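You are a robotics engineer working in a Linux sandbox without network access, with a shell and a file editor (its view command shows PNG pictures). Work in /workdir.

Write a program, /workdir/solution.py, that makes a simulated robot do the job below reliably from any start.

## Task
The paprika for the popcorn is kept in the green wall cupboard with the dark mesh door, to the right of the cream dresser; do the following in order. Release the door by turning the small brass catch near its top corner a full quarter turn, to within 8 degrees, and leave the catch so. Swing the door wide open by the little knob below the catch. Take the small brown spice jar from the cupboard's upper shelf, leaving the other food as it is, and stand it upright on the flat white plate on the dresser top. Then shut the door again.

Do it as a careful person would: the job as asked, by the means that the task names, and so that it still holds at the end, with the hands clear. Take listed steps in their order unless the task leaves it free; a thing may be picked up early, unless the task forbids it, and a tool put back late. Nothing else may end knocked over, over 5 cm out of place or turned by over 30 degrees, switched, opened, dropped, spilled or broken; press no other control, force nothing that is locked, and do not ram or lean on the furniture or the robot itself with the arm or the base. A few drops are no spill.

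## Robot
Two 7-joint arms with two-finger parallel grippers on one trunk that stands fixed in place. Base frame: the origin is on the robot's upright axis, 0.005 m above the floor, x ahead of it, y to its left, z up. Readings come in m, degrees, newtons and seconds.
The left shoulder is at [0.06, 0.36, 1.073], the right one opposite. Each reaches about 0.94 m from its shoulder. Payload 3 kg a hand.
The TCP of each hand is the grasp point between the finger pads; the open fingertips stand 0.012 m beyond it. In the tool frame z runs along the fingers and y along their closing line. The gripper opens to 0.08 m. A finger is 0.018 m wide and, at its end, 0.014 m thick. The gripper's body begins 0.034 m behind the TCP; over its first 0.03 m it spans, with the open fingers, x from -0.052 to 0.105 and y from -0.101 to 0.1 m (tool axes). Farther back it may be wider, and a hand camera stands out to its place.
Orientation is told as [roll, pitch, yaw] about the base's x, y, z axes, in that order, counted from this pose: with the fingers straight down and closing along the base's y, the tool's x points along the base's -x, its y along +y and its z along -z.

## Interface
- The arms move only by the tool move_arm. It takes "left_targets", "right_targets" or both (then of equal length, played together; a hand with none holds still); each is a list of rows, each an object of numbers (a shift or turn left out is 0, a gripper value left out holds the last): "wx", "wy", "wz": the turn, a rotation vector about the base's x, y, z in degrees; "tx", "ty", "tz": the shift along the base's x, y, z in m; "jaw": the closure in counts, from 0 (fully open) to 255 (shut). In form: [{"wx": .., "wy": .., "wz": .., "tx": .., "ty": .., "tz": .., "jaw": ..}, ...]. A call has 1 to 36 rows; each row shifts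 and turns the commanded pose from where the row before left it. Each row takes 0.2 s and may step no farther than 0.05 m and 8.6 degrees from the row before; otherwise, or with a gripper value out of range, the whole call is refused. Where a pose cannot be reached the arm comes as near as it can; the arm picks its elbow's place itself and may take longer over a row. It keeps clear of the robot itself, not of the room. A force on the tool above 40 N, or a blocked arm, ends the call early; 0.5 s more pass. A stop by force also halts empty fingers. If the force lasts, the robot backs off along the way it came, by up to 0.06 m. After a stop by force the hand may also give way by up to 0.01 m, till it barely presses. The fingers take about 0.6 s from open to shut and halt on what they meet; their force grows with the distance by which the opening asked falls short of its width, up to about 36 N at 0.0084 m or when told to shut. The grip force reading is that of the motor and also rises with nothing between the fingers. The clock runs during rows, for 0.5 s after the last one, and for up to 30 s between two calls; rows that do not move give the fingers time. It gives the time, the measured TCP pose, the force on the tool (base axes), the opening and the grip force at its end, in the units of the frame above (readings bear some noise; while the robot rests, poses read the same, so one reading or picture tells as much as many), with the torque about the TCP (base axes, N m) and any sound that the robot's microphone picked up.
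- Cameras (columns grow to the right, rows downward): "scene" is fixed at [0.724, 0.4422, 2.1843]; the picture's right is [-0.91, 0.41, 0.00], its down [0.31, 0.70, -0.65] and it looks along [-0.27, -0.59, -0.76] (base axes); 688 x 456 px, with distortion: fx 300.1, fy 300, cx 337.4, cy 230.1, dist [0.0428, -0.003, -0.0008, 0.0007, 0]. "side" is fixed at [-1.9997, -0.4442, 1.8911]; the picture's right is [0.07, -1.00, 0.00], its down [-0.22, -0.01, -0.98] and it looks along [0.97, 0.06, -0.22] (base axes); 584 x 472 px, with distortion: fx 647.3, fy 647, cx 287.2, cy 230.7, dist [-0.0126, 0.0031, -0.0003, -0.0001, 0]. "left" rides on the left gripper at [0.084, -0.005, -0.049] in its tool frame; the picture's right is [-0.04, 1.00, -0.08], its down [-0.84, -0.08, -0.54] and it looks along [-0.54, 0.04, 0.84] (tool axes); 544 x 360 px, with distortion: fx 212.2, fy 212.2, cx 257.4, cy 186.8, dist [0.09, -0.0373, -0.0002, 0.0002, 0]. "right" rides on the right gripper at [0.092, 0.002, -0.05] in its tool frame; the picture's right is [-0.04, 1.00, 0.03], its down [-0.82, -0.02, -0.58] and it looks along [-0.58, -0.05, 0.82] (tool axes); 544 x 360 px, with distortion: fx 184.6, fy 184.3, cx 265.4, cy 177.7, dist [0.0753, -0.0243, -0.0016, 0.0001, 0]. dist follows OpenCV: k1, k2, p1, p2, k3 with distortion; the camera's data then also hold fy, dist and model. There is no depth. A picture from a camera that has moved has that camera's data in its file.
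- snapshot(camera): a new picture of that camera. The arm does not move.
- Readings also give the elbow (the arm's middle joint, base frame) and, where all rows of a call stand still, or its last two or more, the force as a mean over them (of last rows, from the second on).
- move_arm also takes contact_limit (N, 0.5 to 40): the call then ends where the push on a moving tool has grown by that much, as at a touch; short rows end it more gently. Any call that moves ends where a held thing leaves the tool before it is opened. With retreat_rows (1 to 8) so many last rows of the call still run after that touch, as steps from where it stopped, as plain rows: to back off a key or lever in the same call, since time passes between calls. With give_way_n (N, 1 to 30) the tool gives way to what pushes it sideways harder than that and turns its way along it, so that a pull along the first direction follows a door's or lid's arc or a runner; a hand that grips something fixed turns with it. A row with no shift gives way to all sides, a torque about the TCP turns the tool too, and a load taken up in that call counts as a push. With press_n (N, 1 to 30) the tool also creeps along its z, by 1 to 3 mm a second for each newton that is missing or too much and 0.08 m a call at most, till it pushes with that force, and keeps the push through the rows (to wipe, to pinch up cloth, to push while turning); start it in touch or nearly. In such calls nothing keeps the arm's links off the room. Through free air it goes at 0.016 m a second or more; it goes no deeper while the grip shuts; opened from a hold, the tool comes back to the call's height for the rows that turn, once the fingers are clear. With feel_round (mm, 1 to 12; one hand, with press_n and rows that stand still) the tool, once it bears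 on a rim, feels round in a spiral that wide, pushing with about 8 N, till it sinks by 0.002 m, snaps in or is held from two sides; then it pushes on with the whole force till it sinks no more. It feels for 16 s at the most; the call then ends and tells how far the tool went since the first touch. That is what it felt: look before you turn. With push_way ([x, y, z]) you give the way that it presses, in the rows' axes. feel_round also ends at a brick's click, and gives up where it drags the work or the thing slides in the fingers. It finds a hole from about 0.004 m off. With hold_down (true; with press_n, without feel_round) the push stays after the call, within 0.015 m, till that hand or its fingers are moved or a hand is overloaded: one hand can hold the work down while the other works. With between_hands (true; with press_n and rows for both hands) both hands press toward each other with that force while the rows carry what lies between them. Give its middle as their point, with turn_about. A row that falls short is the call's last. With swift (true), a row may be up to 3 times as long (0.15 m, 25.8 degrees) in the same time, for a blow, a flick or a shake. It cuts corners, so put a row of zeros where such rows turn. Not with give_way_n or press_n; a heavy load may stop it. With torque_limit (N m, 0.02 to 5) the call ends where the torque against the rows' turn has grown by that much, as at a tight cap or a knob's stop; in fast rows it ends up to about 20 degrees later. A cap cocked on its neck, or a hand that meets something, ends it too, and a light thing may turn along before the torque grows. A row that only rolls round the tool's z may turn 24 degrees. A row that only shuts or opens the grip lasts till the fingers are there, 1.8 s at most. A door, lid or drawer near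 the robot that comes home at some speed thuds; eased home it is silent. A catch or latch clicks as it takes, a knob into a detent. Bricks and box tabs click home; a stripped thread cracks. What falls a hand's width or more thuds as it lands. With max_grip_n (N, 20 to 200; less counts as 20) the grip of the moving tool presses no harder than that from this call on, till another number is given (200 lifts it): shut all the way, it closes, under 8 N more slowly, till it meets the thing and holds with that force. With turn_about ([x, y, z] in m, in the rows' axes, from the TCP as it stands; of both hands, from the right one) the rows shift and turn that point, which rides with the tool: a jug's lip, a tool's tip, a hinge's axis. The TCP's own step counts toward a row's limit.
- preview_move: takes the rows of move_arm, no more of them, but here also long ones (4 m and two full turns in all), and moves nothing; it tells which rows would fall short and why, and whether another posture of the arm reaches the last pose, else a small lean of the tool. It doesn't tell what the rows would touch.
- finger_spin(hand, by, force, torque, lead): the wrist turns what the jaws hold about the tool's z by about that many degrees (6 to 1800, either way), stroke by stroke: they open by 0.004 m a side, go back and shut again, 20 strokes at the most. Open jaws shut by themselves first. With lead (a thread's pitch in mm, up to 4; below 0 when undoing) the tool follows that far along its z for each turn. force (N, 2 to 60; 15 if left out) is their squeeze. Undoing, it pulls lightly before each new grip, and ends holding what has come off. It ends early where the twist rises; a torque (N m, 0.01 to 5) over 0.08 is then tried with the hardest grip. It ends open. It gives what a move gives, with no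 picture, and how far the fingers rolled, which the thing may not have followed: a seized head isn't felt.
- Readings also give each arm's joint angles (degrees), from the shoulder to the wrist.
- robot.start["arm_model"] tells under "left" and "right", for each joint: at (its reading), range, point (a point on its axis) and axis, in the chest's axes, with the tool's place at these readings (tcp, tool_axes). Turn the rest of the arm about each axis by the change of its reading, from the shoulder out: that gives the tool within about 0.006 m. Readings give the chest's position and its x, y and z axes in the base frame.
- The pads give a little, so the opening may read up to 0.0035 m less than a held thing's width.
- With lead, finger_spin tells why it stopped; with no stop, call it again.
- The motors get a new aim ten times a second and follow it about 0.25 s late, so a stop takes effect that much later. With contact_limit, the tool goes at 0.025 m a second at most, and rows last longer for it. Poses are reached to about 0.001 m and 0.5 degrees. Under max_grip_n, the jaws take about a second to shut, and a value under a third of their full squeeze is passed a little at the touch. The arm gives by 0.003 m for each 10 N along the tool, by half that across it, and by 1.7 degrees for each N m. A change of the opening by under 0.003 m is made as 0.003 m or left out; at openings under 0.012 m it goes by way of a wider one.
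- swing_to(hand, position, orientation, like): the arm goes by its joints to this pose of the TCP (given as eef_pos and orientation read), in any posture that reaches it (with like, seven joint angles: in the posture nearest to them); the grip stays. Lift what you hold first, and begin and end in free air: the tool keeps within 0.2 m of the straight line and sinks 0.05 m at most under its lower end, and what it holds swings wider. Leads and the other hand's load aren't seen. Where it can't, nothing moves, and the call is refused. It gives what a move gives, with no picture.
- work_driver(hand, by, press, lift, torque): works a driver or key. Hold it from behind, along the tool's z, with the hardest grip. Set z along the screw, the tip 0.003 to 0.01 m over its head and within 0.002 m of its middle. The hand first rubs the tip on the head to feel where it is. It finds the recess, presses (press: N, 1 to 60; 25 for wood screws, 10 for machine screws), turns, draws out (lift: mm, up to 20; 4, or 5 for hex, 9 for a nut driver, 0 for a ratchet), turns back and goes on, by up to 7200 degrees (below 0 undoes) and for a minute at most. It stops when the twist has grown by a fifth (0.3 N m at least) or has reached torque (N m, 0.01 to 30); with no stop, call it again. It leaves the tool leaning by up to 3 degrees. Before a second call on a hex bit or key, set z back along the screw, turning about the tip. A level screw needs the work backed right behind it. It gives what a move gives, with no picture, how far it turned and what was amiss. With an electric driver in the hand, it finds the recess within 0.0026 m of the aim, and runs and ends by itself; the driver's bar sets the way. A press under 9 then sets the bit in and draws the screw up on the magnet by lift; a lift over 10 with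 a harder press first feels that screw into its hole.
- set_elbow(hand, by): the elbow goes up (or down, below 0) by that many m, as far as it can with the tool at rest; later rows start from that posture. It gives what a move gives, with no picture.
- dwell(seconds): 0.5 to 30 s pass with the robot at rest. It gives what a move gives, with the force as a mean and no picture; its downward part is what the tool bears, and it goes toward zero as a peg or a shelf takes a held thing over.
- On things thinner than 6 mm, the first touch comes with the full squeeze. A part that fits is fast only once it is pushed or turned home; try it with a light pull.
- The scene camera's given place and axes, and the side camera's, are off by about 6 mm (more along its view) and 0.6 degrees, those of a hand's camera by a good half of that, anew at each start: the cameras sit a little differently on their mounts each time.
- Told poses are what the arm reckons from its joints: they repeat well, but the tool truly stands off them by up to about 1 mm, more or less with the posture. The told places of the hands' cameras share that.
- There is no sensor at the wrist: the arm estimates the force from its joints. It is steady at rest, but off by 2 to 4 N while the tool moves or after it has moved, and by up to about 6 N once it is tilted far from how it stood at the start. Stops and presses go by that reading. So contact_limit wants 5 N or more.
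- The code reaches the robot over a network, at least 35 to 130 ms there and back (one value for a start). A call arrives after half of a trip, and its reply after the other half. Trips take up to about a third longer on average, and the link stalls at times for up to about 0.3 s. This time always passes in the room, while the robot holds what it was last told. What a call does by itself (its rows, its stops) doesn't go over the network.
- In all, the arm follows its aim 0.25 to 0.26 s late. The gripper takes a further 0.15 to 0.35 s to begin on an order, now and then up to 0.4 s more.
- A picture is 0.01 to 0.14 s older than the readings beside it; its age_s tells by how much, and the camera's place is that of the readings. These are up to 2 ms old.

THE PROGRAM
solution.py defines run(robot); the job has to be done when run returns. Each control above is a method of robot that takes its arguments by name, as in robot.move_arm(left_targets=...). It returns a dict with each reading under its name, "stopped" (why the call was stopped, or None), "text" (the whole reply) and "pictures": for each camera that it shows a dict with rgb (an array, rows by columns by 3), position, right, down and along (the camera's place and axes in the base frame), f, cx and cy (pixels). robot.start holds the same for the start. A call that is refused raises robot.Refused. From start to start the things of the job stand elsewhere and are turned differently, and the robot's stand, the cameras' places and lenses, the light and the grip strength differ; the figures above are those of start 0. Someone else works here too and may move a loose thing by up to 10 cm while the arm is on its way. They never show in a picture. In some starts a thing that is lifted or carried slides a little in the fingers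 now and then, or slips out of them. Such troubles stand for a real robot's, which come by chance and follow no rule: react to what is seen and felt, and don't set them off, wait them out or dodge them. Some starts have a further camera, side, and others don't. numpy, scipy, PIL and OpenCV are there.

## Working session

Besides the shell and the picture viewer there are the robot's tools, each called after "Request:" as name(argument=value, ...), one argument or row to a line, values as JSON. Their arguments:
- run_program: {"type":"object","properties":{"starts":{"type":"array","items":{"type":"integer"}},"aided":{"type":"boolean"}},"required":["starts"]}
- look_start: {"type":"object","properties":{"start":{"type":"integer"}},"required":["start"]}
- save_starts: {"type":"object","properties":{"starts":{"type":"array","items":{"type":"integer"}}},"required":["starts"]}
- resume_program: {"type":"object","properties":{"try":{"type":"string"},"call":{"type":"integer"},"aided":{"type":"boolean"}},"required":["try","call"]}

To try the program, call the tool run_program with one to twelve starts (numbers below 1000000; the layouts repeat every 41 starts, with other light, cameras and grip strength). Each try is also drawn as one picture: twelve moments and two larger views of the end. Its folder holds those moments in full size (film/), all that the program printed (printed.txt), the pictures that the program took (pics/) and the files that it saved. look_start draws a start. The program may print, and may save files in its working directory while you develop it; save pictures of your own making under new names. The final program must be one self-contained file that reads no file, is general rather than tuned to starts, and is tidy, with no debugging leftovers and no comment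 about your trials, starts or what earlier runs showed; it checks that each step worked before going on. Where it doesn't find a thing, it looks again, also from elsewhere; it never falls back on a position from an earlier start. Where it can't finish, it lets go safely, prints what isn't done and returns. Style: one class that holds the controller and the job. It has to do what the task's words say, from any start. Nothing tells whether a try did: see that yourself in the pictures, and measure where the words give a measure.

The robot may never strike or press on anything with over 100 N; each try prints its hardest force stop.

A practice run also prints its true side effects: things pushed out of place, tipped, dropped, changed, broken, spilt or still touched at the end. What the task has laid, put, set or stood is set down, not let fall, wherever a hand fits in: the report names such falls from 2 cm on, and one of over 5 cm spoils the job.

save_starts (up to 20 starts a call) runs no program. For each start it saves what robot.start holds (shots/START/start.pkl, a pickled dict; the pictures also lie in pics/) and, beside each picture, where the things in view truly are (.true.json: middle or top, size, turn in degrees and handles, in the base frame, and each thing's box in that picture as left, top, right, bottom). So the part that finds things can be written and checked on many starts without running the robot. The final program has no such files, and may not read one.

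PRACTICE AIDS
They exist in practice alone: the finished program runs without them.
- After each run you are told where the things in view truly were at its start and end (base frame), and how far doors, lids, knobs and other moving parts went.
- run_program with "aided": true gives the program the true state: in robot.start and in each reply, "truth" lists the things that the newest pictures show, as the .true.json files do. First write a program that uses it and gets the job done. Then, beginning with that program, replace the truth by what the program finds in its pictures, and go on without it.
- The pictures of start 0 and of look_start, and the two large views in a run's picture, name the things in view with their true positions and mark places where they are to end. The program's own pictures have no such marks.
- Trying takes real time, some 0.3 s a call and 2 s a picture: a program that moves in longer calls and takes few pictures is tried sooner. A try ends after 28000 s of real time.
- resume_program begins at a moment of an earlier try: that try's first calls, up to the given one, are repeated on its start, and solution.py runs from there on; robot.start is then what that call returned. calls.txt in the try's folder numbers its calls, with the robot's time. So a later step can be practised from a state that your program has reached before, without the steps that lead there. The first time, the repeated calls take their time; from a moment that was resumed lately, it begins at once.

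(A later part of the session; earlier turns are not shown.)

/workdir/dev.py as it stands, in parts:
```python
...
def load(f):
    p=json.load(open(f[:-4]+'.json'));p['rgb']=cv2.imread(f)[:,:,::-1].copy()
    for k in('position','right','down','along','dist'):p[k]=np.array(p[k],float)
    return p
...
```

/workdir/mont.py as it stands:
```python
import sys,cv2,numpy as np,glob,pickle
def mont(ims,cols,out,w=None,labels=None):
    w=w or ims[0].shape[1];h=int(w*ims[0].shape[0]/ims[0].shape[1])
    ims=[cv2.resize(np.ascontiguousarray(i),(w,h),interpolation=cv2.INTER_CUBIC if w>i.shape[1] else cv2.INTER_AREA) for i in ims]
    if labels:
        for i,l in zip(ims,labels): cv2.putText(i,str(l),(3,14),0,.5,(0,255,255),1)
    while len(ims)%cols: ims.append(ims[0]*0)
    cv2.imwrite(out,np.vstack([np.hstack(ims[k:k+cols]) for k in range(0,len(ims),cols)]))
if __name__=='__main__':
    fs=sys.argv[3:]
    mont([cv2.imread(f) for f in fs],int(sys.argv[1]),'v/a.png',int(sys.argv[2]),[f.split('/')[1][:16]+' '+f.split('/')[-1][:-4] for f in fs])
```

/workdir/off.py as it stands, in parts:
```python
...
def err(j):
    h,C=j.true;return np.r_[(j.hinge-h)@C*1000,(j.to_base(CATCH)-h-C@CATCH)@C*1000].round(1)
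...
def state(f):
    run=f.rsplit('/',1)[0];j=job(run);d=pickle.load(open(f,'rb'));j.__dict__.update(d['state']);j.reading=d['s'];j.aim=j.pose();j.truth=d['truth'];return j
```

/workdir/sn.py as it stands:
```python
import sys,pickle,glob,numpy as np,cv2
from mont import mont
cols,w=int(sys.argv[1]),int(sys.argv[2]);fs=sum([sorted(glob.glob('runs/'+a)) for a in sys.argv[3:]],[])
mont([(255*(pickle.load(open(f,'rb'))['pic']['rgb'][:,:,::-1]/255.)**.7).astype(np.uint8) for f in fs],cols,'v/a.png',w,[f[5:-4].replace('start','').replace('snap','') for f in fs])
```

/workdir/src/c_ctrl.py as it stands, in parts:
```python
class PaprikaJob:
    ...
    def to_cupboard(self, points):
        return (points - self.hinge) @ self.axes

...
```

```bash
cd /workdir && cat src/g_see.py src/x_log.py src/x_dev.py src/x_t6.py src/x_t8.py src/z_run.py; cat mk.sh pr.sh sm.sh sub.py
```

```text
    # ---------------------------------------------------------------- looking

    def look(self, camera="right"):
        view = dict(self.robot.snapshot(camera=camera)["pictures"][camera])
        view.setdefault("fy", view["f"])
        view.setdefault("dist", np.zeros(5))
        view["rgb"] = np.asarray(view["rgb"], np.float32)
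        view["log"] = np.log(cv2.GaussianBlur(view["rgb"], (0, 0), 0.8) + 4)
        view["told"] = np.array(view["position"]), np.column_stack([view["right"], view["down"], view["along"]])
        if camera in ("left", "right"):
            view["hand"] = *self.pose(camera), self.reading[camera + "_finger_gap"]
        return self.mounted(view, self.mount if camera == "right" else np.zeros(6))

    @staticmethod
    def mounted(view, mount):
        """The view with its camera shifted and turned on its bracket by so much."""
        position, axes = view["told"]
        return {**view, "position": position + axes @ mount[:3],
                "axes": axes @ Rotation.from_rotvec(mount[3:]).as_matrix()}

    def look_from(self, eye, target, up=(0, 0, 1)):
        """Bring the hand's camera to a place and look at another. Gives a list of one view, or of none."""
        heading = axes_of(target - eye, up) @ turn("z", 90) @ self.camera[1].T
        rotation = axes_of(heading[:, 2], heading[:, 0])
        return [self.look()] if self.go_to(eye - rotation @ self.camera[0], rotation) else []

    def best_of(self, score, low, high, count):
        """The row of numbers between low and high that scores best, and its score."""
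        rows = self.rng.uniform(low, high, (count, len(low)))
        scores = np.concatenate([score(part) for part in np.array_split(rows, count // 1000 + 1)])
        for spread in np.geomspace(0.05, 0.002, 25):
            best = np.argsort(-scores)[:30]
            first, second, third = rows[self.rng.choice(best, (3, 120))]
            jitter = self.rng.normal(0, spread, first.shape) * np.subtract(high, low)
            young = np.clip(first + self.rng.random((120, 1)) * (jitter + second - third), low, high)
            rows, scores = np.vstack([rows[best], young]), np.r_[scores[best], score(young)]
        return rows[scores.argmax()], scores.max()

    # ---------------------------------------------------------------- finding the cupboard

    def spot_door(self, view):
        """Search a view for the shut door: a green frame, lighter than its mesh and than the wall."""
        edges = np.array([*DOOR_EDGES[:3], POST_EDGE, *MESH_EDGES])
        pairs = np.linspace(edges[:, 0], edges[:, 1], 10, axis=1) + np.multiply.outer([0.011, -0.011], edges[:, 2:])

        def score(places):
            points = np.einsum("nij,pekj->pekni", turn("z", places[:, 3]), pairs) + places[:, :3]
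            pixels, seen = project(view, points)
            change = np.subtract(*sample(view["log"], pixels))
            greener, lighter = -change @ RED, change[..., 1]
            step = np.vstack([np.minimum(greener, lighter + 0.3)[:4], lighter[4:]])
            return (np.tanh(step / 0.25) * seen.all(0)).mean((0, 1))

        return self.best_of(score, [-0.05, -1.05, 1.12, -20], [0.6, -0.6, 1.28, 20], 30000)

    def fit_cupboard(self, views):
        """Fit the cupboard's place, and how the camera sits on its bracket, to the shut door's edges.

        Gives the share of the edges' points that agree with the fit.
        """
        def misses(x):
            shifted = [self.mounted(view, x[4:]) for view in views]
            found = [(project(shifted[k], x[:3] + line @ turn("z", x[3]).T)[0] - pixels) * normals * weight[:, None]
                     for k, line, pixels, normals, weight in edges]
            return np.vstack(found).sum(1)

        def residuals(x):
            miss = misses(x)
            return np.r_[miss / (1 + (miss / (0.15 * reach)) ** 2) ** 0.4, x[4:] / MOUNT_PLAY]

        fit = np.r_[self.hinge, np.degrees(np.arctan2(self.axes[1, 0], self.axes[0, 0])), self.mount]
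        for reach in (12, 6, 3):
            edges = []
            for k, view in enumerate(self.mounted(view, self.mount) for view in views):
                eye = self.to_cupboard(view["position"])
                post_shows = np.cross(DOOR_EDGES[3, 0] - eye, POST_EDGE[0] - eye)[2] > 0
                for start, end, inward in (*DOOR_EDGES[:3], POST_EDGE if post_shows else DOOR_EDGES[3]):
                    if (eye - start) @ inward > 0:
                        line = np.linspace(start, end, 40)
                        edges.append((k, line, *find_edge(view, self.to_base(line), self.axes @ inward, reach)))
            fit = optimize.least_squares(residuals, fit, x_scale="jac", max_nfev=12).x
            self.hinge, self.axes, self.mount = fit[:3], turn("z", fit[3]), fit[4:]
        used = np.concatenate([edge[-1] for edge in edges]) > 0.5
        self.dbg=edges,misses(fit)
        return np.sum(used & (np.abs(misses(fit)) < 1)) / max(used.sum(), 100)

    def refit_cupboard(self, view):
        """Add a view of the shut door to the fit. Gives that view with the camera as now fitted."""
        self.door_views.append(view)
        self.fit_cupboard(self.door_views)
        return self.mounted(view, self.mount)

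    def find_cupboard(self):
        """Look at the wall to the right until the door is found, and confirmed from nearer by."""
        position, rotation = self.pose()
        self.play([(np.maximum(position, DRAWN_IN), rotation)])
        for eye, target in WALL_VIEWS:
            self.hinge, self.mount = None, np.zeros(6)
            self.door_views = self.look_from(eye, target)
            place, match = self.spot_door(*self.door_views) if self.door_views else (None, 0)
            if match < 0.7:
                continue
            self.hinge, self.axes = place[:3], turn("z", place[3])
            if self.fit_cupboard(self.door_views) > 0.6:
                self.door_views += self.look_from(*self.to_base(DOOR_VIEW))
                if self.fit_cupboard(self.door_views) > 0.6:
                    return
        raise RuntimeError("the cupboard wasn't found")

    def catch_angle(self, view):
        """The angle at which both sides and the end of the brass bar show best in a view, and how well."""
        angles = np.arange(-10, 101)
        points, along, outward = straight_edges(CATCH_EDGES, self.to_base(CATCH), self.axes @ turn("y", angles))
        side_shows = ((view["position"] - points) * outward).sum(2, keepdims=True) > 0
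        outline = points - side_shows * CATCH_THICK * self.axes[:, 1], along, outward
        width = 0.003 * view["f"] / np.linalg.norm(self.to_base(CATCH) - view["position"])
        sides = soft(steps(view, outline, width).std(2), 0.15).reshape(len(angles), 3, -1).mean(2)
        match = sides.prod(1) ** (1 / 3)
        return angles[match.argmax()], match.max()

    def door_angle(self, view):
        """The angle at which the door's knob and outline match a view best, and how well."""
        angles = np.arange(-1, 107, 0.2)
        door = self.axes @ turn("z", angles)
        rim = circle(self.hinge + door @ KNOB, 0.013 * door[..., 0], 0.013 * door[..., 2], np.linspace(-3, 3, 20))
        greener = soft(-steps(view, straight_edges(DOOR_EDGES[1:], self.hinge, door), 3) @ RED)
        match = soft(steps(view, rim, 3) @ YELLOW).mean(1) + greener.sum(1) / np.maximum((greener != 0).sum(1), 20)
        return angles[match.argmax()], match.max() / 2

    def see_door(self, view):
        """Check the door's angle in a view, or else from elsewhere. Tells whether it stands as was thought."""
        angle, match = self.door_angle(view)
        if match > 0.4 and abs(angle - self.door) < 3:
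            return True
        for eye, target in SWING_VIEWS:
            if match > 0.4:
                break
            for view in self.look_from(*self.to_base([eye, target])):
                angle, match = self.door_angle(view)
        if match <= 0.4:
            raise RuntimeError("the door wasn't found")
        self.door = max(angle, 0)
        return False

    # ---------------------------------------------------------------- finding the jar, the food and the plate

    def spot_jar(self, views, low, high, level):
        """Search a level patch of the cupboard frame for the upright jar. Gives (x, y, radius) or None."""
        def redness(rows):
            feet = self.to_base(np.c_[rows, np.full(len(rows), level)])
            return np.mean([jar_redness(view, feet, JAR_RADII.mean()) for view in views], 0)

        place, red = self.best_of(redness, low, high, 4000)
        jar, match = self.fit_jar(views, place, level)
        self.dbg=red,match
        return jar if red > 0.2 and match > JAR_MATCH else None

    def fit_jar(self, views, near, level):
        """The (x, y, radius) with which the upright jar's outline matches best near a place, and how well."""
        def match(rows):
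            feet = self.to_base(np.c_[rows[:, :2], np.full(len(rows), level)])
            return np.mean([jar_match(view, feet, rows[:, 2]) for view in views], 0)

        return self.best_of(match, [*(near - 0.015), JAR_RADII[0]], [*(near + 0.015), JAR_RADII[1]], 2000)

    def map_food(self, views):
        """Note the shelf's cells on which a ball as thick as a sausage shows no green in any view."""
        cells = np.dstack([SHELF_GRID, np.full(SHELF_GRID.shape[:2], SHELF_TOP)])
        points = cells + np.array([[0, 0, 0], [0, 0, .02], [-.014, 0, .02], [.014, 0, .02], [0, -.008, .032]])[:, None, None]
        taken, judged = np.abs(cells[..., 0] - 0.208) < 0.172, np.zeros(cells.shape[:2], bool)
        back_wall = self.to_base(np.linspace([0.08, -0.29, 0.33], [0.34, -0.29, 0.37], 40))
        for view in views:
            eye = self.to_cupboard(view["position"])
            rays = eye + np.multiply.outer(np.linspace(0.3, 1.4, 50), points - eye)
            colour, seen = colours({**view, "log": cv2.GaussianBlur(view["log"], (0, 0), 1.0)}, self.to_base(points))
            seen &= cylinder_distance(rays, self.jar).min(0) > 0.004
            taken &= (~seen | (colour @ RED > np.median(colours(view, back_wall)[0] @ RED) + 0.18)).all(0)
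            judged |= seen.all(0)
        taken = ndimage.binary_opening(taken & judged, np.ones((3, 2)))
        self.dbg=taken
        self.food = ndimage.distance_transform_edt(~taken) * SHELF_CELL if taken.any() else np.ones(taken.shape)

    def survey_shelf(self):
        """Find the jar and the other food on the upper shelf, in two views from different places."""
        views = []
        for eye, target in SHELF_VIEWS:
            views += self.look_from(*self.to_base([eye, target]))
            jar = self.spot_jar(views[-2:], *SHELF_RANGE, SHELF_TOP) if len(views) > 1 else None
            if jar is not None:
                self.jar = np.r_[jar, JAR_HEIGHT * jar[2]]
                self.map_food(views[-2:])
                return
        raise RuntimeError("no jar stands on the upper shelf")

    def jar_shift(self):
        """Look at the jar again and note its place. Gives how far that differs, or None if it has gone."""
        jar, match = self.fit_jar([self.look()], self.jar[:2], SHELF_TOP)
        change = np.r_[jar[:2] - self.jar[:2], 0]
        if match < JAR_MATCH or np.abs(change).max() > 0.012:
            return None
        self.jar = np.r_[jar, JAR_HEIGHT * jar[2]]
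        return self.axes @ change

    def fit_held_jar(self, view):
        """How the jar has slid and swung between the pads, by its lid. Gives its foot, its axis and the match."""
        def seats(rows):
            axis = Rotation.from_rotvec(rows[:, 2:] @ np.eye(3)[1:], degrees=True).apply(self.held[1])
            return (ahead + rows[:, :1]) * np.cross(axis, [0, 1, 0]) - rows[:, 1:2] * axis, axis

        def match(rows):
            foot, axis = seats(rows)
            rim, _, outward = jar_outlines(view, position + foot @ rotation.T, axis @ rotation.T, self.jar_size[0])[2]
            (top, *sides), _ = colours(view, rim + np.multiply.outer([-0.3, -0.14, -0.06, 0.02], outward))
            deep, inner, outer = soft(np.linalg.norm(sides - top, axis=-1), 0.4)
            return (outer - np.maximum(deep, inner)).mean(1) - 0.1 * ((rows / [0.006, 1, 60, 30]) ** 2).sum(1)

        position, rotation, _ = view["hand"]
        ahead = self.held[0] @ np.cross(self.held[1], [0, 1, 0])
        best, score = self.best_of(match, [-0.008, 0.02, -30, -18], [0.008, 0.075, 30, 18], 12000)
        foot, axis = seats(best[None])
        return foot[0], axis[0], score

    def spot_plate(self, views):
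        """Search views for the plate, a white disc on the wooden top. Gives its floor's middle, or None."""
        def match(rows):
            radii = rows[:, 3:]
            rim, _, outward = circle(self.to_base(rows[:, :3]), radii * [1, 0, 0], radii * [0, 1, 0],
                                     np.linspace(-3.05, 3.05, 36))
            total = count = 0
            for view in views:
                (middle, inner, outer), seen = colours(view, rim + np.multiply.outer([-0.2, -0.06, 0.04], outward))
                whiter = outer @ YELLOW - np.maximum(inner @ YELLOW, middle @ YELLOW)
                total += (soft(whiter) * seen.all(0)).sum(1)
                count += np.maximum(seen.all(0).sum(1), 24)
            return total / count

        plate, score = self.best_of(match, *PLATE_RANGE, 4000)
        self.dbg=plate,score
        return self.to_base(plate[:3] - [0, 0, PLATE_DEPTH]) if score > 0.42 else None

    def find_plate(self):
        """The middle of the plate's floor, or None: by both hands' cameras, else by each camera alone."""
        views = [self.look("left"), self.look()]
        for choice in (views, views[:1], views[1:]):
            plate = self.spot_plate(choice)
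            if plate is not None:
                return plate
        return self.spot_plate([self.look("scene")])


import pickle, time
np.set_printoptions(precision=4, suppress=True, linewidth=220)
class Spy:
    def __init__(s, robot):
        s.r = robot; s.start = robot.start; s.Refused = robot.Refused; s.n = 0; s.log = []; s.truth = {t['name']: t for t in robot.start.get('truth', [])}; s.all = robot.start.get('truth')
    def __getattr__(s, name):
        def call(**k):
            d = {a: (len(b) if 'targets' in a else np.round(b).tolist() if a == 'like' else b) for a, b in k.items() if a not in ('hand', 'position', 'orientation')}
            try: a = getattr(s.r, name)(**k)
            except s.Refused as e:
                print('  REFUSED', name, d, e); raise
            s.n += 1
            if 'time_s' in a: s.log.append((name, k, {x: y for x, y in a.items() if x.startswith(('right','time','stop'))})); pickle.dump(s.log, open('log.pkl', 'wb'))
            if a.get('truth'): s.truth.update({t['name']: t for t in a['truth']}); s.all = a['truth']
            tr = [s.truth.get(n, {}).get('now') for n in ('meat safe catch', 'meat safe door')] if s.truth else ''
            if 'time_s' in a:
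                extra = [l for l in a['text'].split('\n') if not l.startswith(('left', 'right', 'chest', 'time_s'))]
                print(f"  {s.n} {name[:5]} {list(d.values())} t{a['time_s']} p{a['right_eef_pos']} q{np.round(a['right_joint angles']).astype(int).tolist()} F{a['right_wrist_force']} T{a['right_wrist_torque']} g{a['right_finger_gap']}".replace(', ', ',').replace('.0,', ','), tr, *extra)
            elif name != 'snapshot': print('  ', s.n, name, a['text'])
            return a
        return call

class Dev(PaprikaJob):
    n=0
    def look(s,camera='right'):
        import sys
        v=super().look(camera);names=[];f=sys._getframe(1)
        while f: names.append(f.f_code.co_name);f=f.f_back
        tags=dict(find_cupboard='V',see_catch='C',stroke_door='A',survey_shelf='S',jar_shift='J',see_held_jar='H',find_plate='P',jar_stands_on='E',withdraw='W')
        tag=next((tags[n] for n in names if n in tags),'X')
        pic={k:x for k,x in v.items() if k not in('log','hand','axes','told')};pic['rgb']=v['rgb'].astype(np.uint8);pic['position']=v['told'][0]
        pickle.dump(dict(pic=pic,cam=camera,s={k:x for k,x in s.reading.items() if k!='pictures'},truth=s.robot.all,state={k:getattr(s,k) for k in('hinge','axes','mount','door','jar','held','jar_size','food')}),open(f'snap{s.n:02d}{tag}.pkl','wb'));s.n+=1
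        if tag in'JH' and s.robot.truth: t=s.robot.truth['spice jar'];print('true jar',s.to_cupboard(np.array(t['centre'])),(np.array(t['centre'])-s.pose()[0])@s.pose()[1],t.get('tilt'))
        return v
def logged(name,show):
    f=getattr(PaprikaJob,name)
    def g(s,*a,**k):
        r=f(s,*a,**k);print(name,show(s,r));return r
    setattr(Dev,name,g)
for n_,f_ in dict(spot_door=lambda s,r:r[1].round(2),fit_cupboard=lambda s,r:f'{r:.2f} {s.hinge} {s.mount*1000}',catch_angle=lambda s,r:np.round(r,2),door_angle=lambda s,r:f'{np.round(r,2)} {s.door:.1f}',
    spot_jar=lambda s,r:np.round(s.dbg,2),fit_jar=lambda s,r:np.r_[r],spot_plate=lambda s,r:f'{s.dbg[1]:.2f} {r}',fit_held_jar=lambda s,r:f'{r[2]:.2f} foot {r[0]-s.held[0]} swing {np.degrees(np.arccos(r[1]@s.held[1])):.0f}',
    plan_way_in=lambda s,r:f'{s.clearance(r).min():.4f} {tool_poses(r[-1])[1][0,2]}',find_way=lambda s,r:r and s.effort(r[0])[-1].round(1)).items(): logged(n_,f_)
def run(robot):
    Dev(Spy(robot)).run();print('cpu',time.process_time());print(' '*2500)
def resumed(robot,i):
    import json
    sp=Spy(robot);sp.start=pickle.load(open(f'/workdir/shots/{i}/start.pkl','rb'));j=Dev(sp);j.reading=robot.start;j.aim=j.pose()
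    t={x['name']:x for x in json.load(open(f'/workdir/shots/{i}/pics/000_scene.true.json'))['things']};h=np.array(t['meat safe door']['pivot']);v=np.array(t['meat safe catch']['pivot'])-h
    j.hinge,j.axes=h,turn('z',np.degrees(np.arctan2(v[1],v[0])-np.arctan2(-0.0205,0.407)));j.door=104.5;return j
def run(robot):
    j=resumed(robot,5);p0,R0=j.pose();ahead=unit(R0[:,2]*[1,1,0])
    def jar():
        j.robot.snapshot(camera='right');t=j.robot.truth['spice jar'];return np.array(t['centre']),t['tilt']
    c,_=jar()
    for short in(0.016,0.021,0.025,0.028,0.031):
        j.play([(np.r_[c[:2],p0[2]-0.008]-short*ahead,R0)],0.005);j.set_gap(0.055)
        j.set_gap(0,20);g=j.gap();j.shift(-0.012*ahead,0.003);g2=j.gap();j.set_gap(0.06);c1,tilt=jar()
        print('PINCH',short,g,g2,(c1-c)@ahead,(c1-c)@R0[:,1],tilt);c=c1
    print(' '*2500)


def run(robot):
    PaprikaJob(robot).run()
cat src/a_head.py src/b_pic.py src/c_ctrl.py src/d_route.py src/g_see.py src/e_door.py src/f_jar.py src/x_log.py src/x_dev.py src/$1.py > solution.py
sed 's/ t[0-9.]* / /; s/stops so far.*N //; s/; the commanded pose.*//; s/ *$//' runs/$1/printed.txt | cut -c1-${2:-200}
for r in runs/$1; do echo "== $r"; sh pr.sh ${r#runs/} 300 | grep -E 'Not done|Error|REFUSED|stopped|heard|catch_angle|plan_way|fit_held|cpu|None' | sed 's/ p\[.*\] F/ F/; s/ T\[[^]]*\]//; s/  */ /g; s/(right hand): //' | cut -c1-130 | tr '\n' ';'; echo; done
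def sub(f,a,b):
    f='src/'+f+'.py';s=open(f).read();assert s.count(a)==1,(f,a,s.count(a));open(f,'w').write(s.replace(a,b))
```

```bash
cd /workdir && cat off.py lay.py q4.py st7.py; ls runs | tail -40
```

```text
import solution as M, numpy as np, pickle, glob, time, sys, re
from solution import *
from dev import cup
class Replay:
    def __init__(s,i): s.start=pickle.load(open(f'shots/{i%41}/start.pkl','rb'))
    def snapshot(s,camera): return dict(pictures={camera:s.pic})
def job(run):
    i=int(run.split('start')[1].strip('/'));j=M.PaprikaJob(Replay(i));j.true=cup(i%41);j.run_=run;return j
def files(j,tags): return sorted(glob.glob(f'{j.run_}/snap*[{tags}].pkl'))
def view(j,f,hand='right'):
    d=pickle.load(open(f,'rb'));j.robot.pic=d['pic'];j.reading=d['s'];j.aim=j.pose();v=j.look(hand);v['truth']=d['truth'];v['file']=f;return v
def locate(j,fs):
    vs=[view(j,f) for f in fs];p,sc=j.spot_door(vs[0]);j.hinge,j.axes,j.mount=p[:3],turn('z',p[3]),np.zeros(6);j.sc=sc
    j.fit_cupboard(vs[:1]);return j.fit_cupboard(vs)
def err(j):
    h,C=j.true;return np.r_[(j.hinge-h)@C*1000,(j.to_base(CATCH)-h-C@CATCH)@C*1000].round(1)
import os
def ready(run):
    j=job(run);f=run+'/cal.npy'
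    if not os.path.exists(f):
        locate(j,files(j,'V')+files(j,'A')[:2]+files(j,'C'));np.save(f,np.r_[j.hinge,j.axes.ravel(),j.mount])
    x=np.load(f);j.hinge,j.axes,j.mount=x[:3],x[3:12].reshape(3,3),x[12:];return j
def thing(v,name): return next((t for t in v['truth'] or [] if t['name']==name),None)
def gam(v,sc=1): return cv2.resize((255*(v['rgb'][:,:,::-1]/255.)**.65).astype(np.uint8),None,fx=sc,fy=sc,interpolation=cv2.INTER_CUBIC)
def state(f):
    run=f.rsplit('/',1)[0];j=job(run);d=pickle.load(open(f,'rb'));j.__dict__.update(d['state']);j.reading=d['s'];j.aim=j.pose();j.truth=d['truth'];return j
from off import *
import json,os
np.set_printoptions(precision=3,suppress=True,linewidth=200)
def shelf(i):
    h,C=cup(i);T=sum([json.load(open(f))['things'] for f in glob.glob(f'shots/{i}/pics/*.true.json')],[])
    for f in glob.glob(f'runs/01[4578]_start{i}/snap0*[SV].pkl'): T+=pickle.load(open(f,'rb'))['truth'] or []
    jar=next(t for t in T if t['name']=='spice jar');S={}
    for t in T:
        if t['name']=='dry salami': S[tuple(np.round(t['centre'],2))]=t
    yaw=np.degrees(np.arctan2(C[1,0],C[0,0]));taken=np.zeros(SHELF_GRID.shape[:2],bool)
    for t in S.values():
        c=((t['centre']-h)@C)[:2];a=np.radians(t['yaw']-yaw);u=np.array([np.cos(a),np.sin(a)]);d=SHELF_GRID-c;L=max(t['size'])/2-.015
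        taken|=np.linalg.norm(d-np.clip(d@u,-L,L)[...,None]*u,axis=2)<.005
    r=jar['size'][0]/2
    return np.r_[((jar['centre']-h)@C)[:2],r,3.7*r],ndimage.distance_transform_edt(~taken)*SHELF_CELL,len(S)
if not os.path.exists('lay.pkl'): pickle.dump([shelf(i) for i in range(20)],open('lay.pkl','wb'))
LAY=pickle.load(open('lay.pkl','rb'))
def setup(i,k=None):
    j=job(f'start{i}');j.hinge,j.axes=j.true;j.door=104.6;j.jar,j.food,_=LAY[i if k is None else k];return j
if __name__=='__main__':
    for i in range(20): j=setup(i);print(i,j.jar,LAY[i][2],j.to_cupboard(SHOULDER),np.linalg.norm(j.to_cupboard(SHOULDER)[:2]-j.jar[:2]).round(3))
from off import *
np.set_printoptions(precision=3,suppress=True,linewidth=200)
for s in(17,18):
    j=state(sorted(glob.glob(f'runs/018_start{s}/snap*J.pkl'))[0]);way=j.plan_way_in();q=way[0];P,R=tool_poses(way);print(s)
    for k in range(1,len(way)):
        w=turn_between(R[k-1],R[k])
        for t in np.linspace(0,1,9)[1:]: q=j.solve(q,P[k-1]+t*(P[k]-P[k-1]),Rotation.from_rotvec(t*w).as_matrix()@R[k-1],3)[0][0]
        print(np.degrees(way[k]).round(),np.degrees(np.linalg.norm(q-way[k])).round(1),self_motion(q)[1],j.clearance([way[k],q]))
from lay import *
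def terms_for(j,jar,askew,c,lo=.25,hi=.75):
    def terms(q):
        position, rotation = tool_poses(q)
        position, rotation = j.to_cupboard(position), j.axes.T @ rotation
        across=unit(rotation[:,:2,1]);ahead=np.c_[across[:,1],-across[:,0]];ahead*=np.sign((ahead*rotation[:,:2,2]).sum(1))[:,None]
        to_jar = jar[:2] - position[:, :2]
        short, aside = (to_jar * ahead).sum(1), (to_jar * across).sum(1)
        steep, roll = -rotation[:, 2, 2], rotation[:, 2, 1]
        level = position[:, 2] - 0.008 * steep - SHELF_TOP
        return np.c_[short,j.distances(q)-c, .008 - aside, .008 + aside, 0.05 * (askew - roll),0.05 * (askew + roll), level - lo * jar[3], hi * jar[3] - level]
    return terms
def active(j,q,c):
    d=j.distances(q)[0];act=np.flatnonzero(d<c+5e-4);P,r=j.bulk(q);P=j.to_cupboard(P[0])
    return [(int(j.ball_frame[k]) if k<len(j.ball_frame) else 'F',*P[k].round(2).tolist()) if k<len(P) else int(k-len(P)) for k in act]
def study(j,askew,c,seeds=None,n=14):
    jar=j.jar;j.jar=None;terms=terms_for(j,jar,askew,c)
    if seeds is None:
        yaw,pitch,roll=j.rng.uniform([-70,-20,-30],[50,45,30],(900,3)).T
        rot=j.axes@turn("z",yaw)@turn("x",pitch)@axes_of([0,-1,0],[0,0,1])@turn('z',roll)
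        q,_=j.postures(j.to_base(np.r_[max(jar[0],.1),max(jar[1],-.14),SHELF_TOP+.06]),rot,4);q=q[np.argsort(-j.clearance(q))]
    else: q=np.array(seeds)
    g=[]
    while len(q) and len(g)<n:
        ch,cost=least(lambda x:terms(q[0]+x),7,1.2);g.append((cost,q[0]+ch));q=q[np.abs(q-q[0]).max(1)>.7]
    g.sort(key=lambda a:a[0]);j.jar=jar;return g
if __name__=='__main__':
  for i in map(int,sys.argv[1:]):
    j=setup(i);j.reading=dict(j.reading,right_finger_gap=.065)
    for a,c in((.1,.005),(.5,.005),(.5,.001),(.7,.005)):
        g=study(j,a,c);cost,q=g[0];R=j.axes.T@tool_poses(q)[1][0]
        print(i,a,c,f'short {cost:.3f}',np.degrees(q).round(),'z',R[:,2].round(2),'roll',R[2,1].round(2),np.round([x[0] for x in g[1:7]],3),'\n    ',active(j,q,c))
003_start2
004_start0
005_start0
006_start0
007_start0
008_start0
009_start0
010_start0
011_start0
011_start2
012_start0
013_start0
014_start0
014_start2
015_start1
015_start13
015_start19
015_start3
015_start4
015_start6
015_start7
015_start9
016_start42
016_start5
016_start8
017_start42
017_start5
017_start8
018_start10
018_start11
018_start12
018_start14
018_start15
018_start16
018_start17
018_start18
019_start18
020_start18
021_start5
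022_start4
```

```bash
cd /workdir && export OMP_NUM_THREADS=1 OPENBLAS_NUM_THREADS=1; python lay.py; (python st7.py 3 > /tmp/a3 & python st7.py 13 > /tmp/a13; wait; cat /tmp/a3 /tmp/a13)
```

```text
0 [ 0.172 -0.045  0.022  0.081] 3 [-0.131  0.451 -0.122] 0.582
1 [ 0.081 -0.045  0.022  0.081] 3 [-0.261  0.471 -0.135] 0.619
2 [ 0.056 -0.071  0.021  0.08 ] 3 [-0.185  0.407 -0.125] 0.535
3 [ 0.153 -0.25   0.021  0.078] 3 [-0.24   0.473 -0.125] 0.823
4 [ 0.143 -0.089  0.021  0.076] 3 [-0.195  0.49  -0.12 ] 0.671
5 [ 0.162 -0.133  0.022  0.083] 3 [-0.212  0.462 -0.118] 0.702
6 [ 0.046 -0.122  0.02   0.074] 3 [-0.17   0.419 -0.12 ] 0.582
7 [ 0.106 -0.206  0.02   0.074] 3 [-0.24   0.406 -0.133] 0.702
8 [ 0.082 -0.109  0.021  0.08 ] 3 [-0.25   0.396 -0.136] 0.605
9 [ 0.15  -0.244  0.019  0.072] 3 [-0.255  0.431 -0.118] 0.786
10 [ 0.115 -0.188  0.022  0.081] 3 [-0.187  0.42  -0.122] 0.679
11 [ 0.147 -0.058  0.022  0.081] 3 [-0.228  0.437 -0.134] 0.62
12 [ 0.098 -0.084  0.019  0.072] 3 [-0.143  0.469 -0.119] 0.604
13 [ 0.055 -0.174  0.022  0.081] 3 [-0.267  0.463 -0.134] 0.714
14 [ 0.113 -0.064  0.022  0.081] 3 [-0.16   0.431 -0.133] 0.566
15 [ 0.055 -0.07   0.02   0.074] 3 [-0.153  0.459 -0.129] 0.569
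16 [ 0.11  -0.085  0.022  0.081] 3 [-0.195  0.457 -0.129] 0.622
17 [ 0.313 -0.054  0.021  0.078] 3 [-0.131  0.481 -0.131] 0.695
18 [ 0.117 -0.206  0.022  0.083] 3 [-0.169  0.477 -0.123] 0.741
19 [ 0.041 -0.117  0.02   0.074] 3 [-0.203  0.46  -0.133] 0.627
3 0.1 0.005 short 0.050 [ -19.   71. -125.   60.  102.   60. -194.] z [ 0.25 -0.91 -0.33] roll 0.06 [0.05  0.05  0.055 0.062   inf   inf] 
     [(2, -0.0, 0.33, 0.0), (2, -0.01, 0.32, -0.04), (2, -0.0, 0.3, -0.03), (5, 0.09, 0.02, 0.27), (7, 0.16, -0.12, 0.3), (7, 0.14, -0.13, 0.26)]
3 0.5 0.005 short 0.050 [ -19.   71. -125.   60.  102.   59. -194.] z [ 0.25 -0.91 -0.33] roll 0.06 [0.05  0.05  0.051 0.051 0.061 0.061] 
     [(2, -0.0, 0.33, 0.0), (2, -0.01, 0.32, -0.04), (2, -0.0, 0.3, -0.03), (5, 0.09, 0.02, 0.27), (7, 0.16, -0.12, 0.3), (7, 0.14, -0.13, 0.26)]
3 0.5 0.001 short -1.330 [ 63.  59. -75.  35. 164.  40. 119.] z [0.34 0.87 0.36] roll -0.44 [0.045 0.045 0.045 0.045 0.046 0.047] 
     [('F', 0.35, 1.04, 0.25), 5, 7, 8]
3 0.7 0.005 short 0.050 [ -19.   70. -124.   59.   95.   59. -186.] z [ 0.16 -0.92 -0.35] roll 0.01 [0.05  0.05  0.061 0.065 0.065 0.094] 
     [(2, -0.0, 0.33, 0.0), (2, -0.02, 0.35, -0.04), (2, -0.01, 0.32, -0.04), (2, -0.0, 0.3, -0.03), (5, 0.1, 0.02, 0.26), (7, 0.16, -0.12, 0.3), (7, 0.13, -0.12, 0.26)]
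13 0.1 0.005 short 0.035 [  -2.   68. -118.   60.   28.   61. -131.] z [-0.54 -0.83 -0.14] roll -0.1 [0.035 0.042 0.047 0.053   inf   inf] 
     [(2, -0.02, 0.39, -0.02), (3, -0.02, 0.38, 0.07), (4, 0.2, 0.04, 0.19), (7, 0.04, -0.05, 0.28), (7, 0.11, -0.1, 0.24)]
13 0.5 0.005 short 0.026 [  -5.   71. -124.   62.   45.   60. -117.] z [-0.44 -0.88 -0.2 ] roll -0.5 [0.026 0.03  0.031 0.031 0.037 0.071] 
     [(2, -0.02, 0.38, -0.02), (2, -0.01, 0.35, -0.01), (4, 0.2, 0.04, 0.21), (7, 0.04, -0.07, 0.24), (7, 0.03, -0.07, 0.26)]
13 0.5 0.001 short -1.287 [ -76.   22. -143.  115.   16.    8. -168.] z [-0.64  0.73 -0.26] roll -0.26 [0.021 0.021 0.026 0.027 0.067   inf] 
     [(5, -0.57, 0.7, 0.25)]
13 0.7 0.005 short -1.491 [ -50.  -24. -163.   71.   47.  -15.  -99.] z [-0.61  0.79  0.08] roll -0.7 [0.025 0.03  0.03  0.04  0.069   inf] 
     [3]
```

View /workdir/start0/pics/000_scene.png

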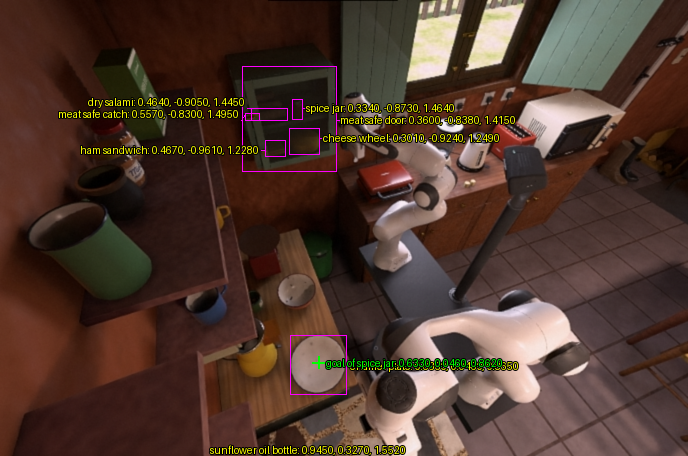

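```bash
cd /workdir && for r in runs/01[78]_start*; do echo "== $r $(grep -E '^door_angle' $r/printed.txt | sed 's/door_angle//; s/  */ /g' | tr '\n' ';')"; done; sh pr.sh 018_start17 260 | grep -n -E 'door_angle|stopped|click' | tail -22 | sed 's/ q\[[^]]*\]//; s/ T\[[^]]*\]//' | cut -c1-190
```

```text
== runs/017_start42  [-0. 0.67] 0.0; [103.2 0.73] 104.5; [104. 0.85] 104.5; [0.2 0.71] 0.0; [-0.6 0.51] 0.0;
== runs/017_start5  [-0.2 0.8] 0.0; [103. 0.65] 104.5; [105.2 0.89] 104.5; [0.8 0.78] 0.0; [0.6 0.75] 0.0;
== runs/017_start8  [-0.6 0.74] 0.0; [104.6 0.89] 104.7; [105.4 0.9] 104.7; [0.6 0.79] 0.0; [2.2 0.56] 0.0;
== runs/018_start10  [0.8 0.63] 0.0; [104. 0.92] 104.6; [104.2 0.94] 104.6; [-0. 0.79] 0.0;
== runs/018_start11  [-0. 0.75] 0.0; [103.8 0.91] 104.4; [104. 0.92] 104.4; [-0.2 0.79] 0.0;
== runs/018_start12  [-0.4 0.79] 0.0; [103.2 0.69] 104.7; [104.2 0.91] 104.7; [0.4 0.79] 0.1;
== runs/018_start14  [0.6 0.66] 0.0; [105. 0.92] 104.7; [104.2 0.85] 104.7; [-0.6 0.68] 0.1;
== runs/018_start15  [-0.6 0.79] 0.0; [104.6 0.7] 104.5; [105. 0.73] 104.5; [0.8 0.8] 0.0;
== runs/018_start16  [-0.6 0.78] 0.0; [104.4 0.94] 104.4; [104.4 0.91] 104.4; [0.6 0.73] 0.0;
== runs/018_start17  [-0.4 0.78] 0.0; [104.2 0.71] 104.4; [98.2 0.48] 104.4; [106.2 0.59] 98.2; [104.2 0.53] 106.2; [-0. 0.75] 1.0; [1. 0.66] 1.0; [1. 0.64] 1.0; [1. 0.63] 1.0; [1. 0.63] 0.9; [1. 0.61] 0.9; [-0.4 0.61] 0.9;
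== runs/018_start18  [0.8 0.73] 0.0; [104.4 0.81] 104.6; [105.2 0.67] 104.6; [-0. 0.76] 0.0;
31:door_angle [-0.4   0.78] 0.0
43:door_angle [104.2    0.71] 104.4
71:  59 move_ [5,10] p[0.4805,-0.8975,1.4858] F[2.3,1.6,0.5] g0.08 [90.0, 105.0] the right forearm leant on something, up to 45 N hardest press of base, trunk or arm so far: 42 N stops so fa
102:  84 move_ [14,10] p[0.4921,-0.8964,1.49] F[2.2,-0.1,0.8] g0.0412 [90.0, 105.0] the right forearm leant on something, up to 45 N hardest press of base, trunk or arm so far: 44 N stops so
103:  85 move_ [13,10] p[0.4938,-0.8953,1.4897] F[3.1,0.5,1.0] g0.0412 [90.0, 105.0] the right forearm leant on something, up to 45 N hardest press of base, trunk or arm so far: 45 N stops s
118:  101 move_ [10,5] p[0.6123,0.0397,0.9269] F[4.1,-0.8,1.8] g0.0412 [90.0, 105.0] hardest press of base, trunk or arm so far: 57 N stops so far: 3 stopped in row 4 (right hand): the force
135:door_angle [98.2   0.48] 104.4
139:door_angle [106.2    0.59] 98.2
143:door_angle [104.2    0.53] 106.2
152:  132 move_ [12,15] p[0.5498,-0.8293,1.323] F[3,-0.9,0.8] g0.0257 [90.0, -0.0] heard: click hardest press of base, trunk or arm so far: 57 N stops so far: 3 stopped in row 11 (right hand
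155:door_angle [-0.    0.75] 1.0
161:door_angle [1.   0.66] 1.0
165:  144 move_ [12,15] p[0.5483,-0.8295,1.3243] F[-0.3,1,3.1] g0.0254 [90.0, 0.0] hardest press of base, trunk or arm so far: 57 N stops so far: 3 stopped in row 11 (right hand): the force 
168:door_angle [1.   0.64] 1.0
172:door_angle [1.   0.63] 1.0
176:  154 move_ [12,15] p[0.5485,-0.8297,1.3242] F[-0.2,1.5,5.1] g0.0257 [90.0, -0.0] hardest press of base, trunk or arm so far: 57 N stops so far: 3 stopped in row 11 (right hand): the for
179:door_angle [1.   0.63] 0.9
183:door_angle [1.   0.61] 0.9
187:  164 move_ [12,15] p[0.5478,-0.83,1.3243] F[2.4,2.1,4.8] g0.0257 [90.0, -0.0] hardest press of base, trunk or arm so far: 57 N stops so far: 3 stopped in row 12 (right hand): the force 
190:door_angle [-0.4   0.61] 0.9
```

```bash
cd /workdir && export OMP_NUM_THREADS=1 OPENBLAS_NUM_THREADS=1; cat > q5.py <<'E'
from off import *
np.set_printoptions(precision=3,suppress=True,linewidth=200)
for r in sorted(glob.glob('runs/01[78]_start*')):
    fs=sorted(glob.glob(r+'/snap*S.pkl'));j=state(fs[0]);t={x['name']:x for f in sorted(glob.glob(r+'/snap*V.pkl')) for x in pickle.load(open(f,'rb'))['truth']}
    h=np.array(t['meat safe door']['pivot']);c=np.array(t['meat safe catch']['pivot']);print(r,err(j),j.to_cupboard(c)*1000,t['meat safe door']['size'])
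E
python q5.py; ls runs/018_start17/snap*A.pkl; python sn.py 3 1300 '018_start17/snap0[0-9]A.pkl' '018_start17/snap1[0-9]A.pkl' '018_start17/snap2[0-2]A.pkl'
```

```text
runs/018_start17/snap04A.pkl
runs/018_start17/snap05A.pkl
runs/018_start17/snap24A.pkl
runs/018_start17/snap25A.pkl
runs/018_start17/snap26A.pkl
runs/018_start17/snap27A.pkl
runs/018_start17/snap28A.pkl
runs/018_start17/snap29A.pkl
runs/018_start17/snap30A.pkl
runs/018_start17/snap31A.pkl
runs/018_start17/snap32A.pkl
runs/018_start17/snap33A.pklTraceback (most recent call last):
  File "/workdir/q5.py", line 5, in <module>
    h=np.array(t['meat safe door']['pivot']);c=np.array(t['meat safe catch']['pivot']);print(r,err(j),j.to_cupboard(c)*1000,t['meat safe door']['size'])
                                                                                                                            ~~~~~~~~~~~~~~~~~~~^^^^^^^^
KeyError: 'size'
```

View /workdir/v/a.png

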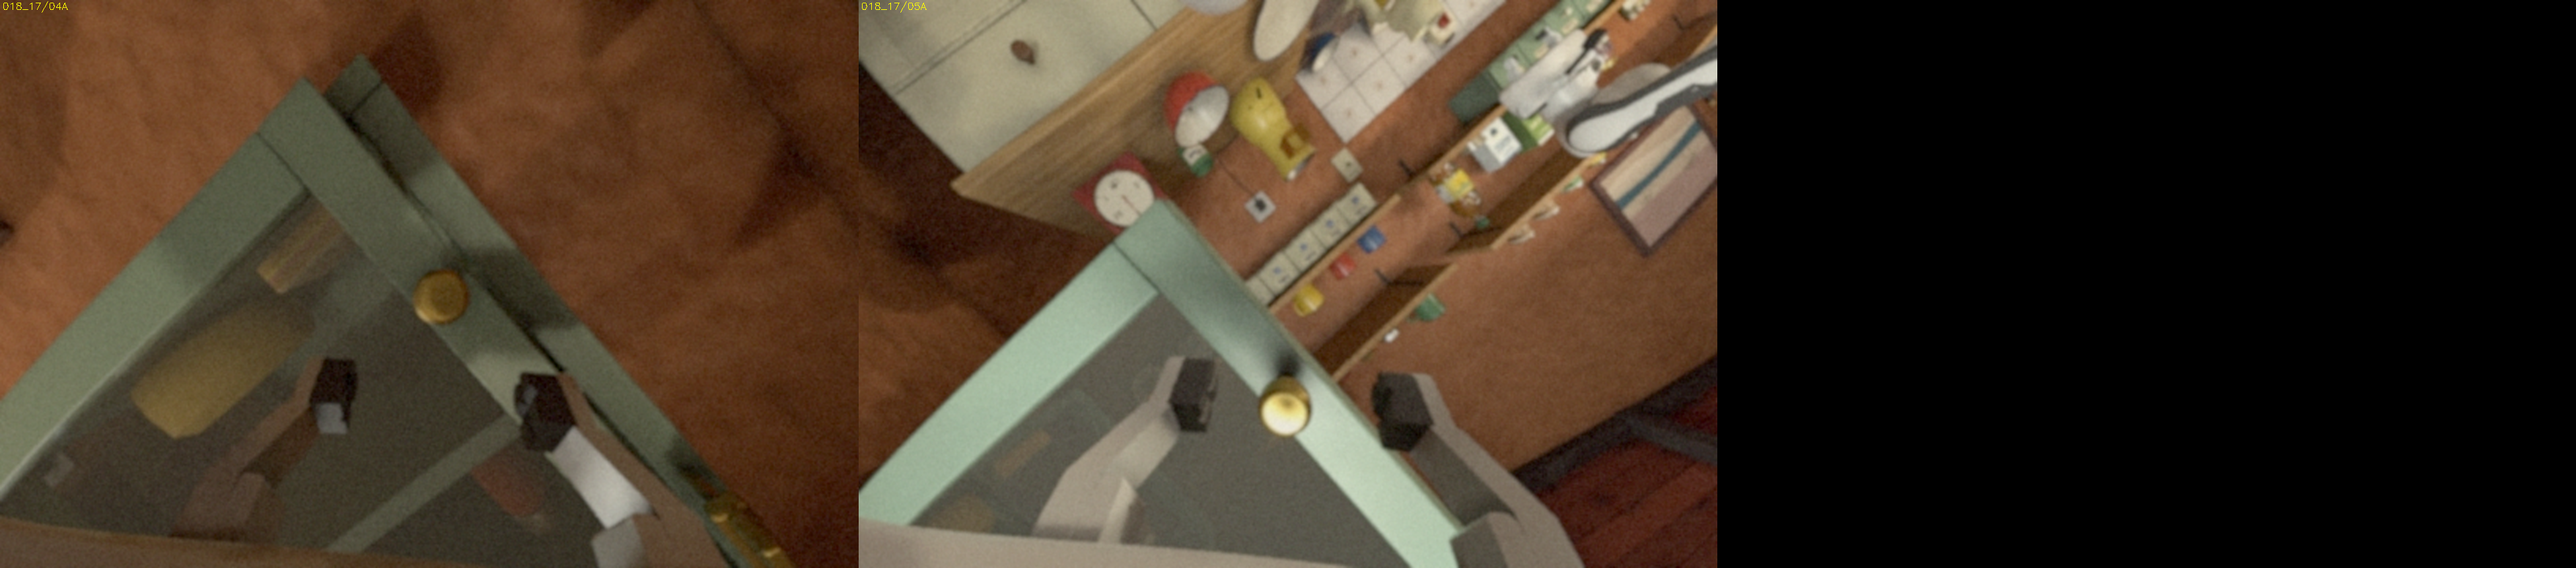

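```bash
cd /workdir && export OMP_NUM_THREADS=1 OPENBLAS_NUM_THREADS=1; sed -i "s/,t\['meat safe door'\]\['size'\]//" q5.py; python q5.py; python sn.py 3 480 '018_start17/snap2[4-6]A.pkl'
```

```text
runs/017_start42 [ 1.   0.7 -0.3  1.   1.1 -0.3] [405.688 -21.629 300.3  ]
runs/017_start5 [ 0.3 -1.1  0.1  0.3 -1.   0.1] [407.212 -19.527 299.901]
runs/017_start8 [ 0.3  1.1  0.5  0.4 -1.   0.5] [407.281 -19.528 299.492]
runs/018_start10 [ 0.4  0.6 -0.   0.4  0.1 -0. ] [407.213 -20.673 300.033]
runs/018_start11 [ 1.9 -2.2 -0.1  1.8 -1.4 -0.1] [405.815 -19.118 300.068]
runs/018_start12 [ 0.7  0.5 -0.4  0.7  1.3 -0.4] [406.897 -21.801 300.415]
runs/018_start14 [ 0.5  1.  -0.2  0.6 -0.6 -0.2] [406.575 -19.949 300.187]
runs/018_start15 [ 0.1  2.7 -0.3  0.2 -0.5 -0.3] [406.809 -20.01  300.262]
runs/018_start16 [ 0.4 -1.9 -0.5  0.4 -1.8 -0.5] [406.364 -18.726 300.505]
runs/018_start17 [ 0.5  3.3 -0.2  0.7  0.3 -0.2] [406.539 -20.753 300.192]
runs/018_start18 [ 0.2  1.7 -0.3  0.3 -0.5 -0.3] [406.868 -20.044 300.273]
```

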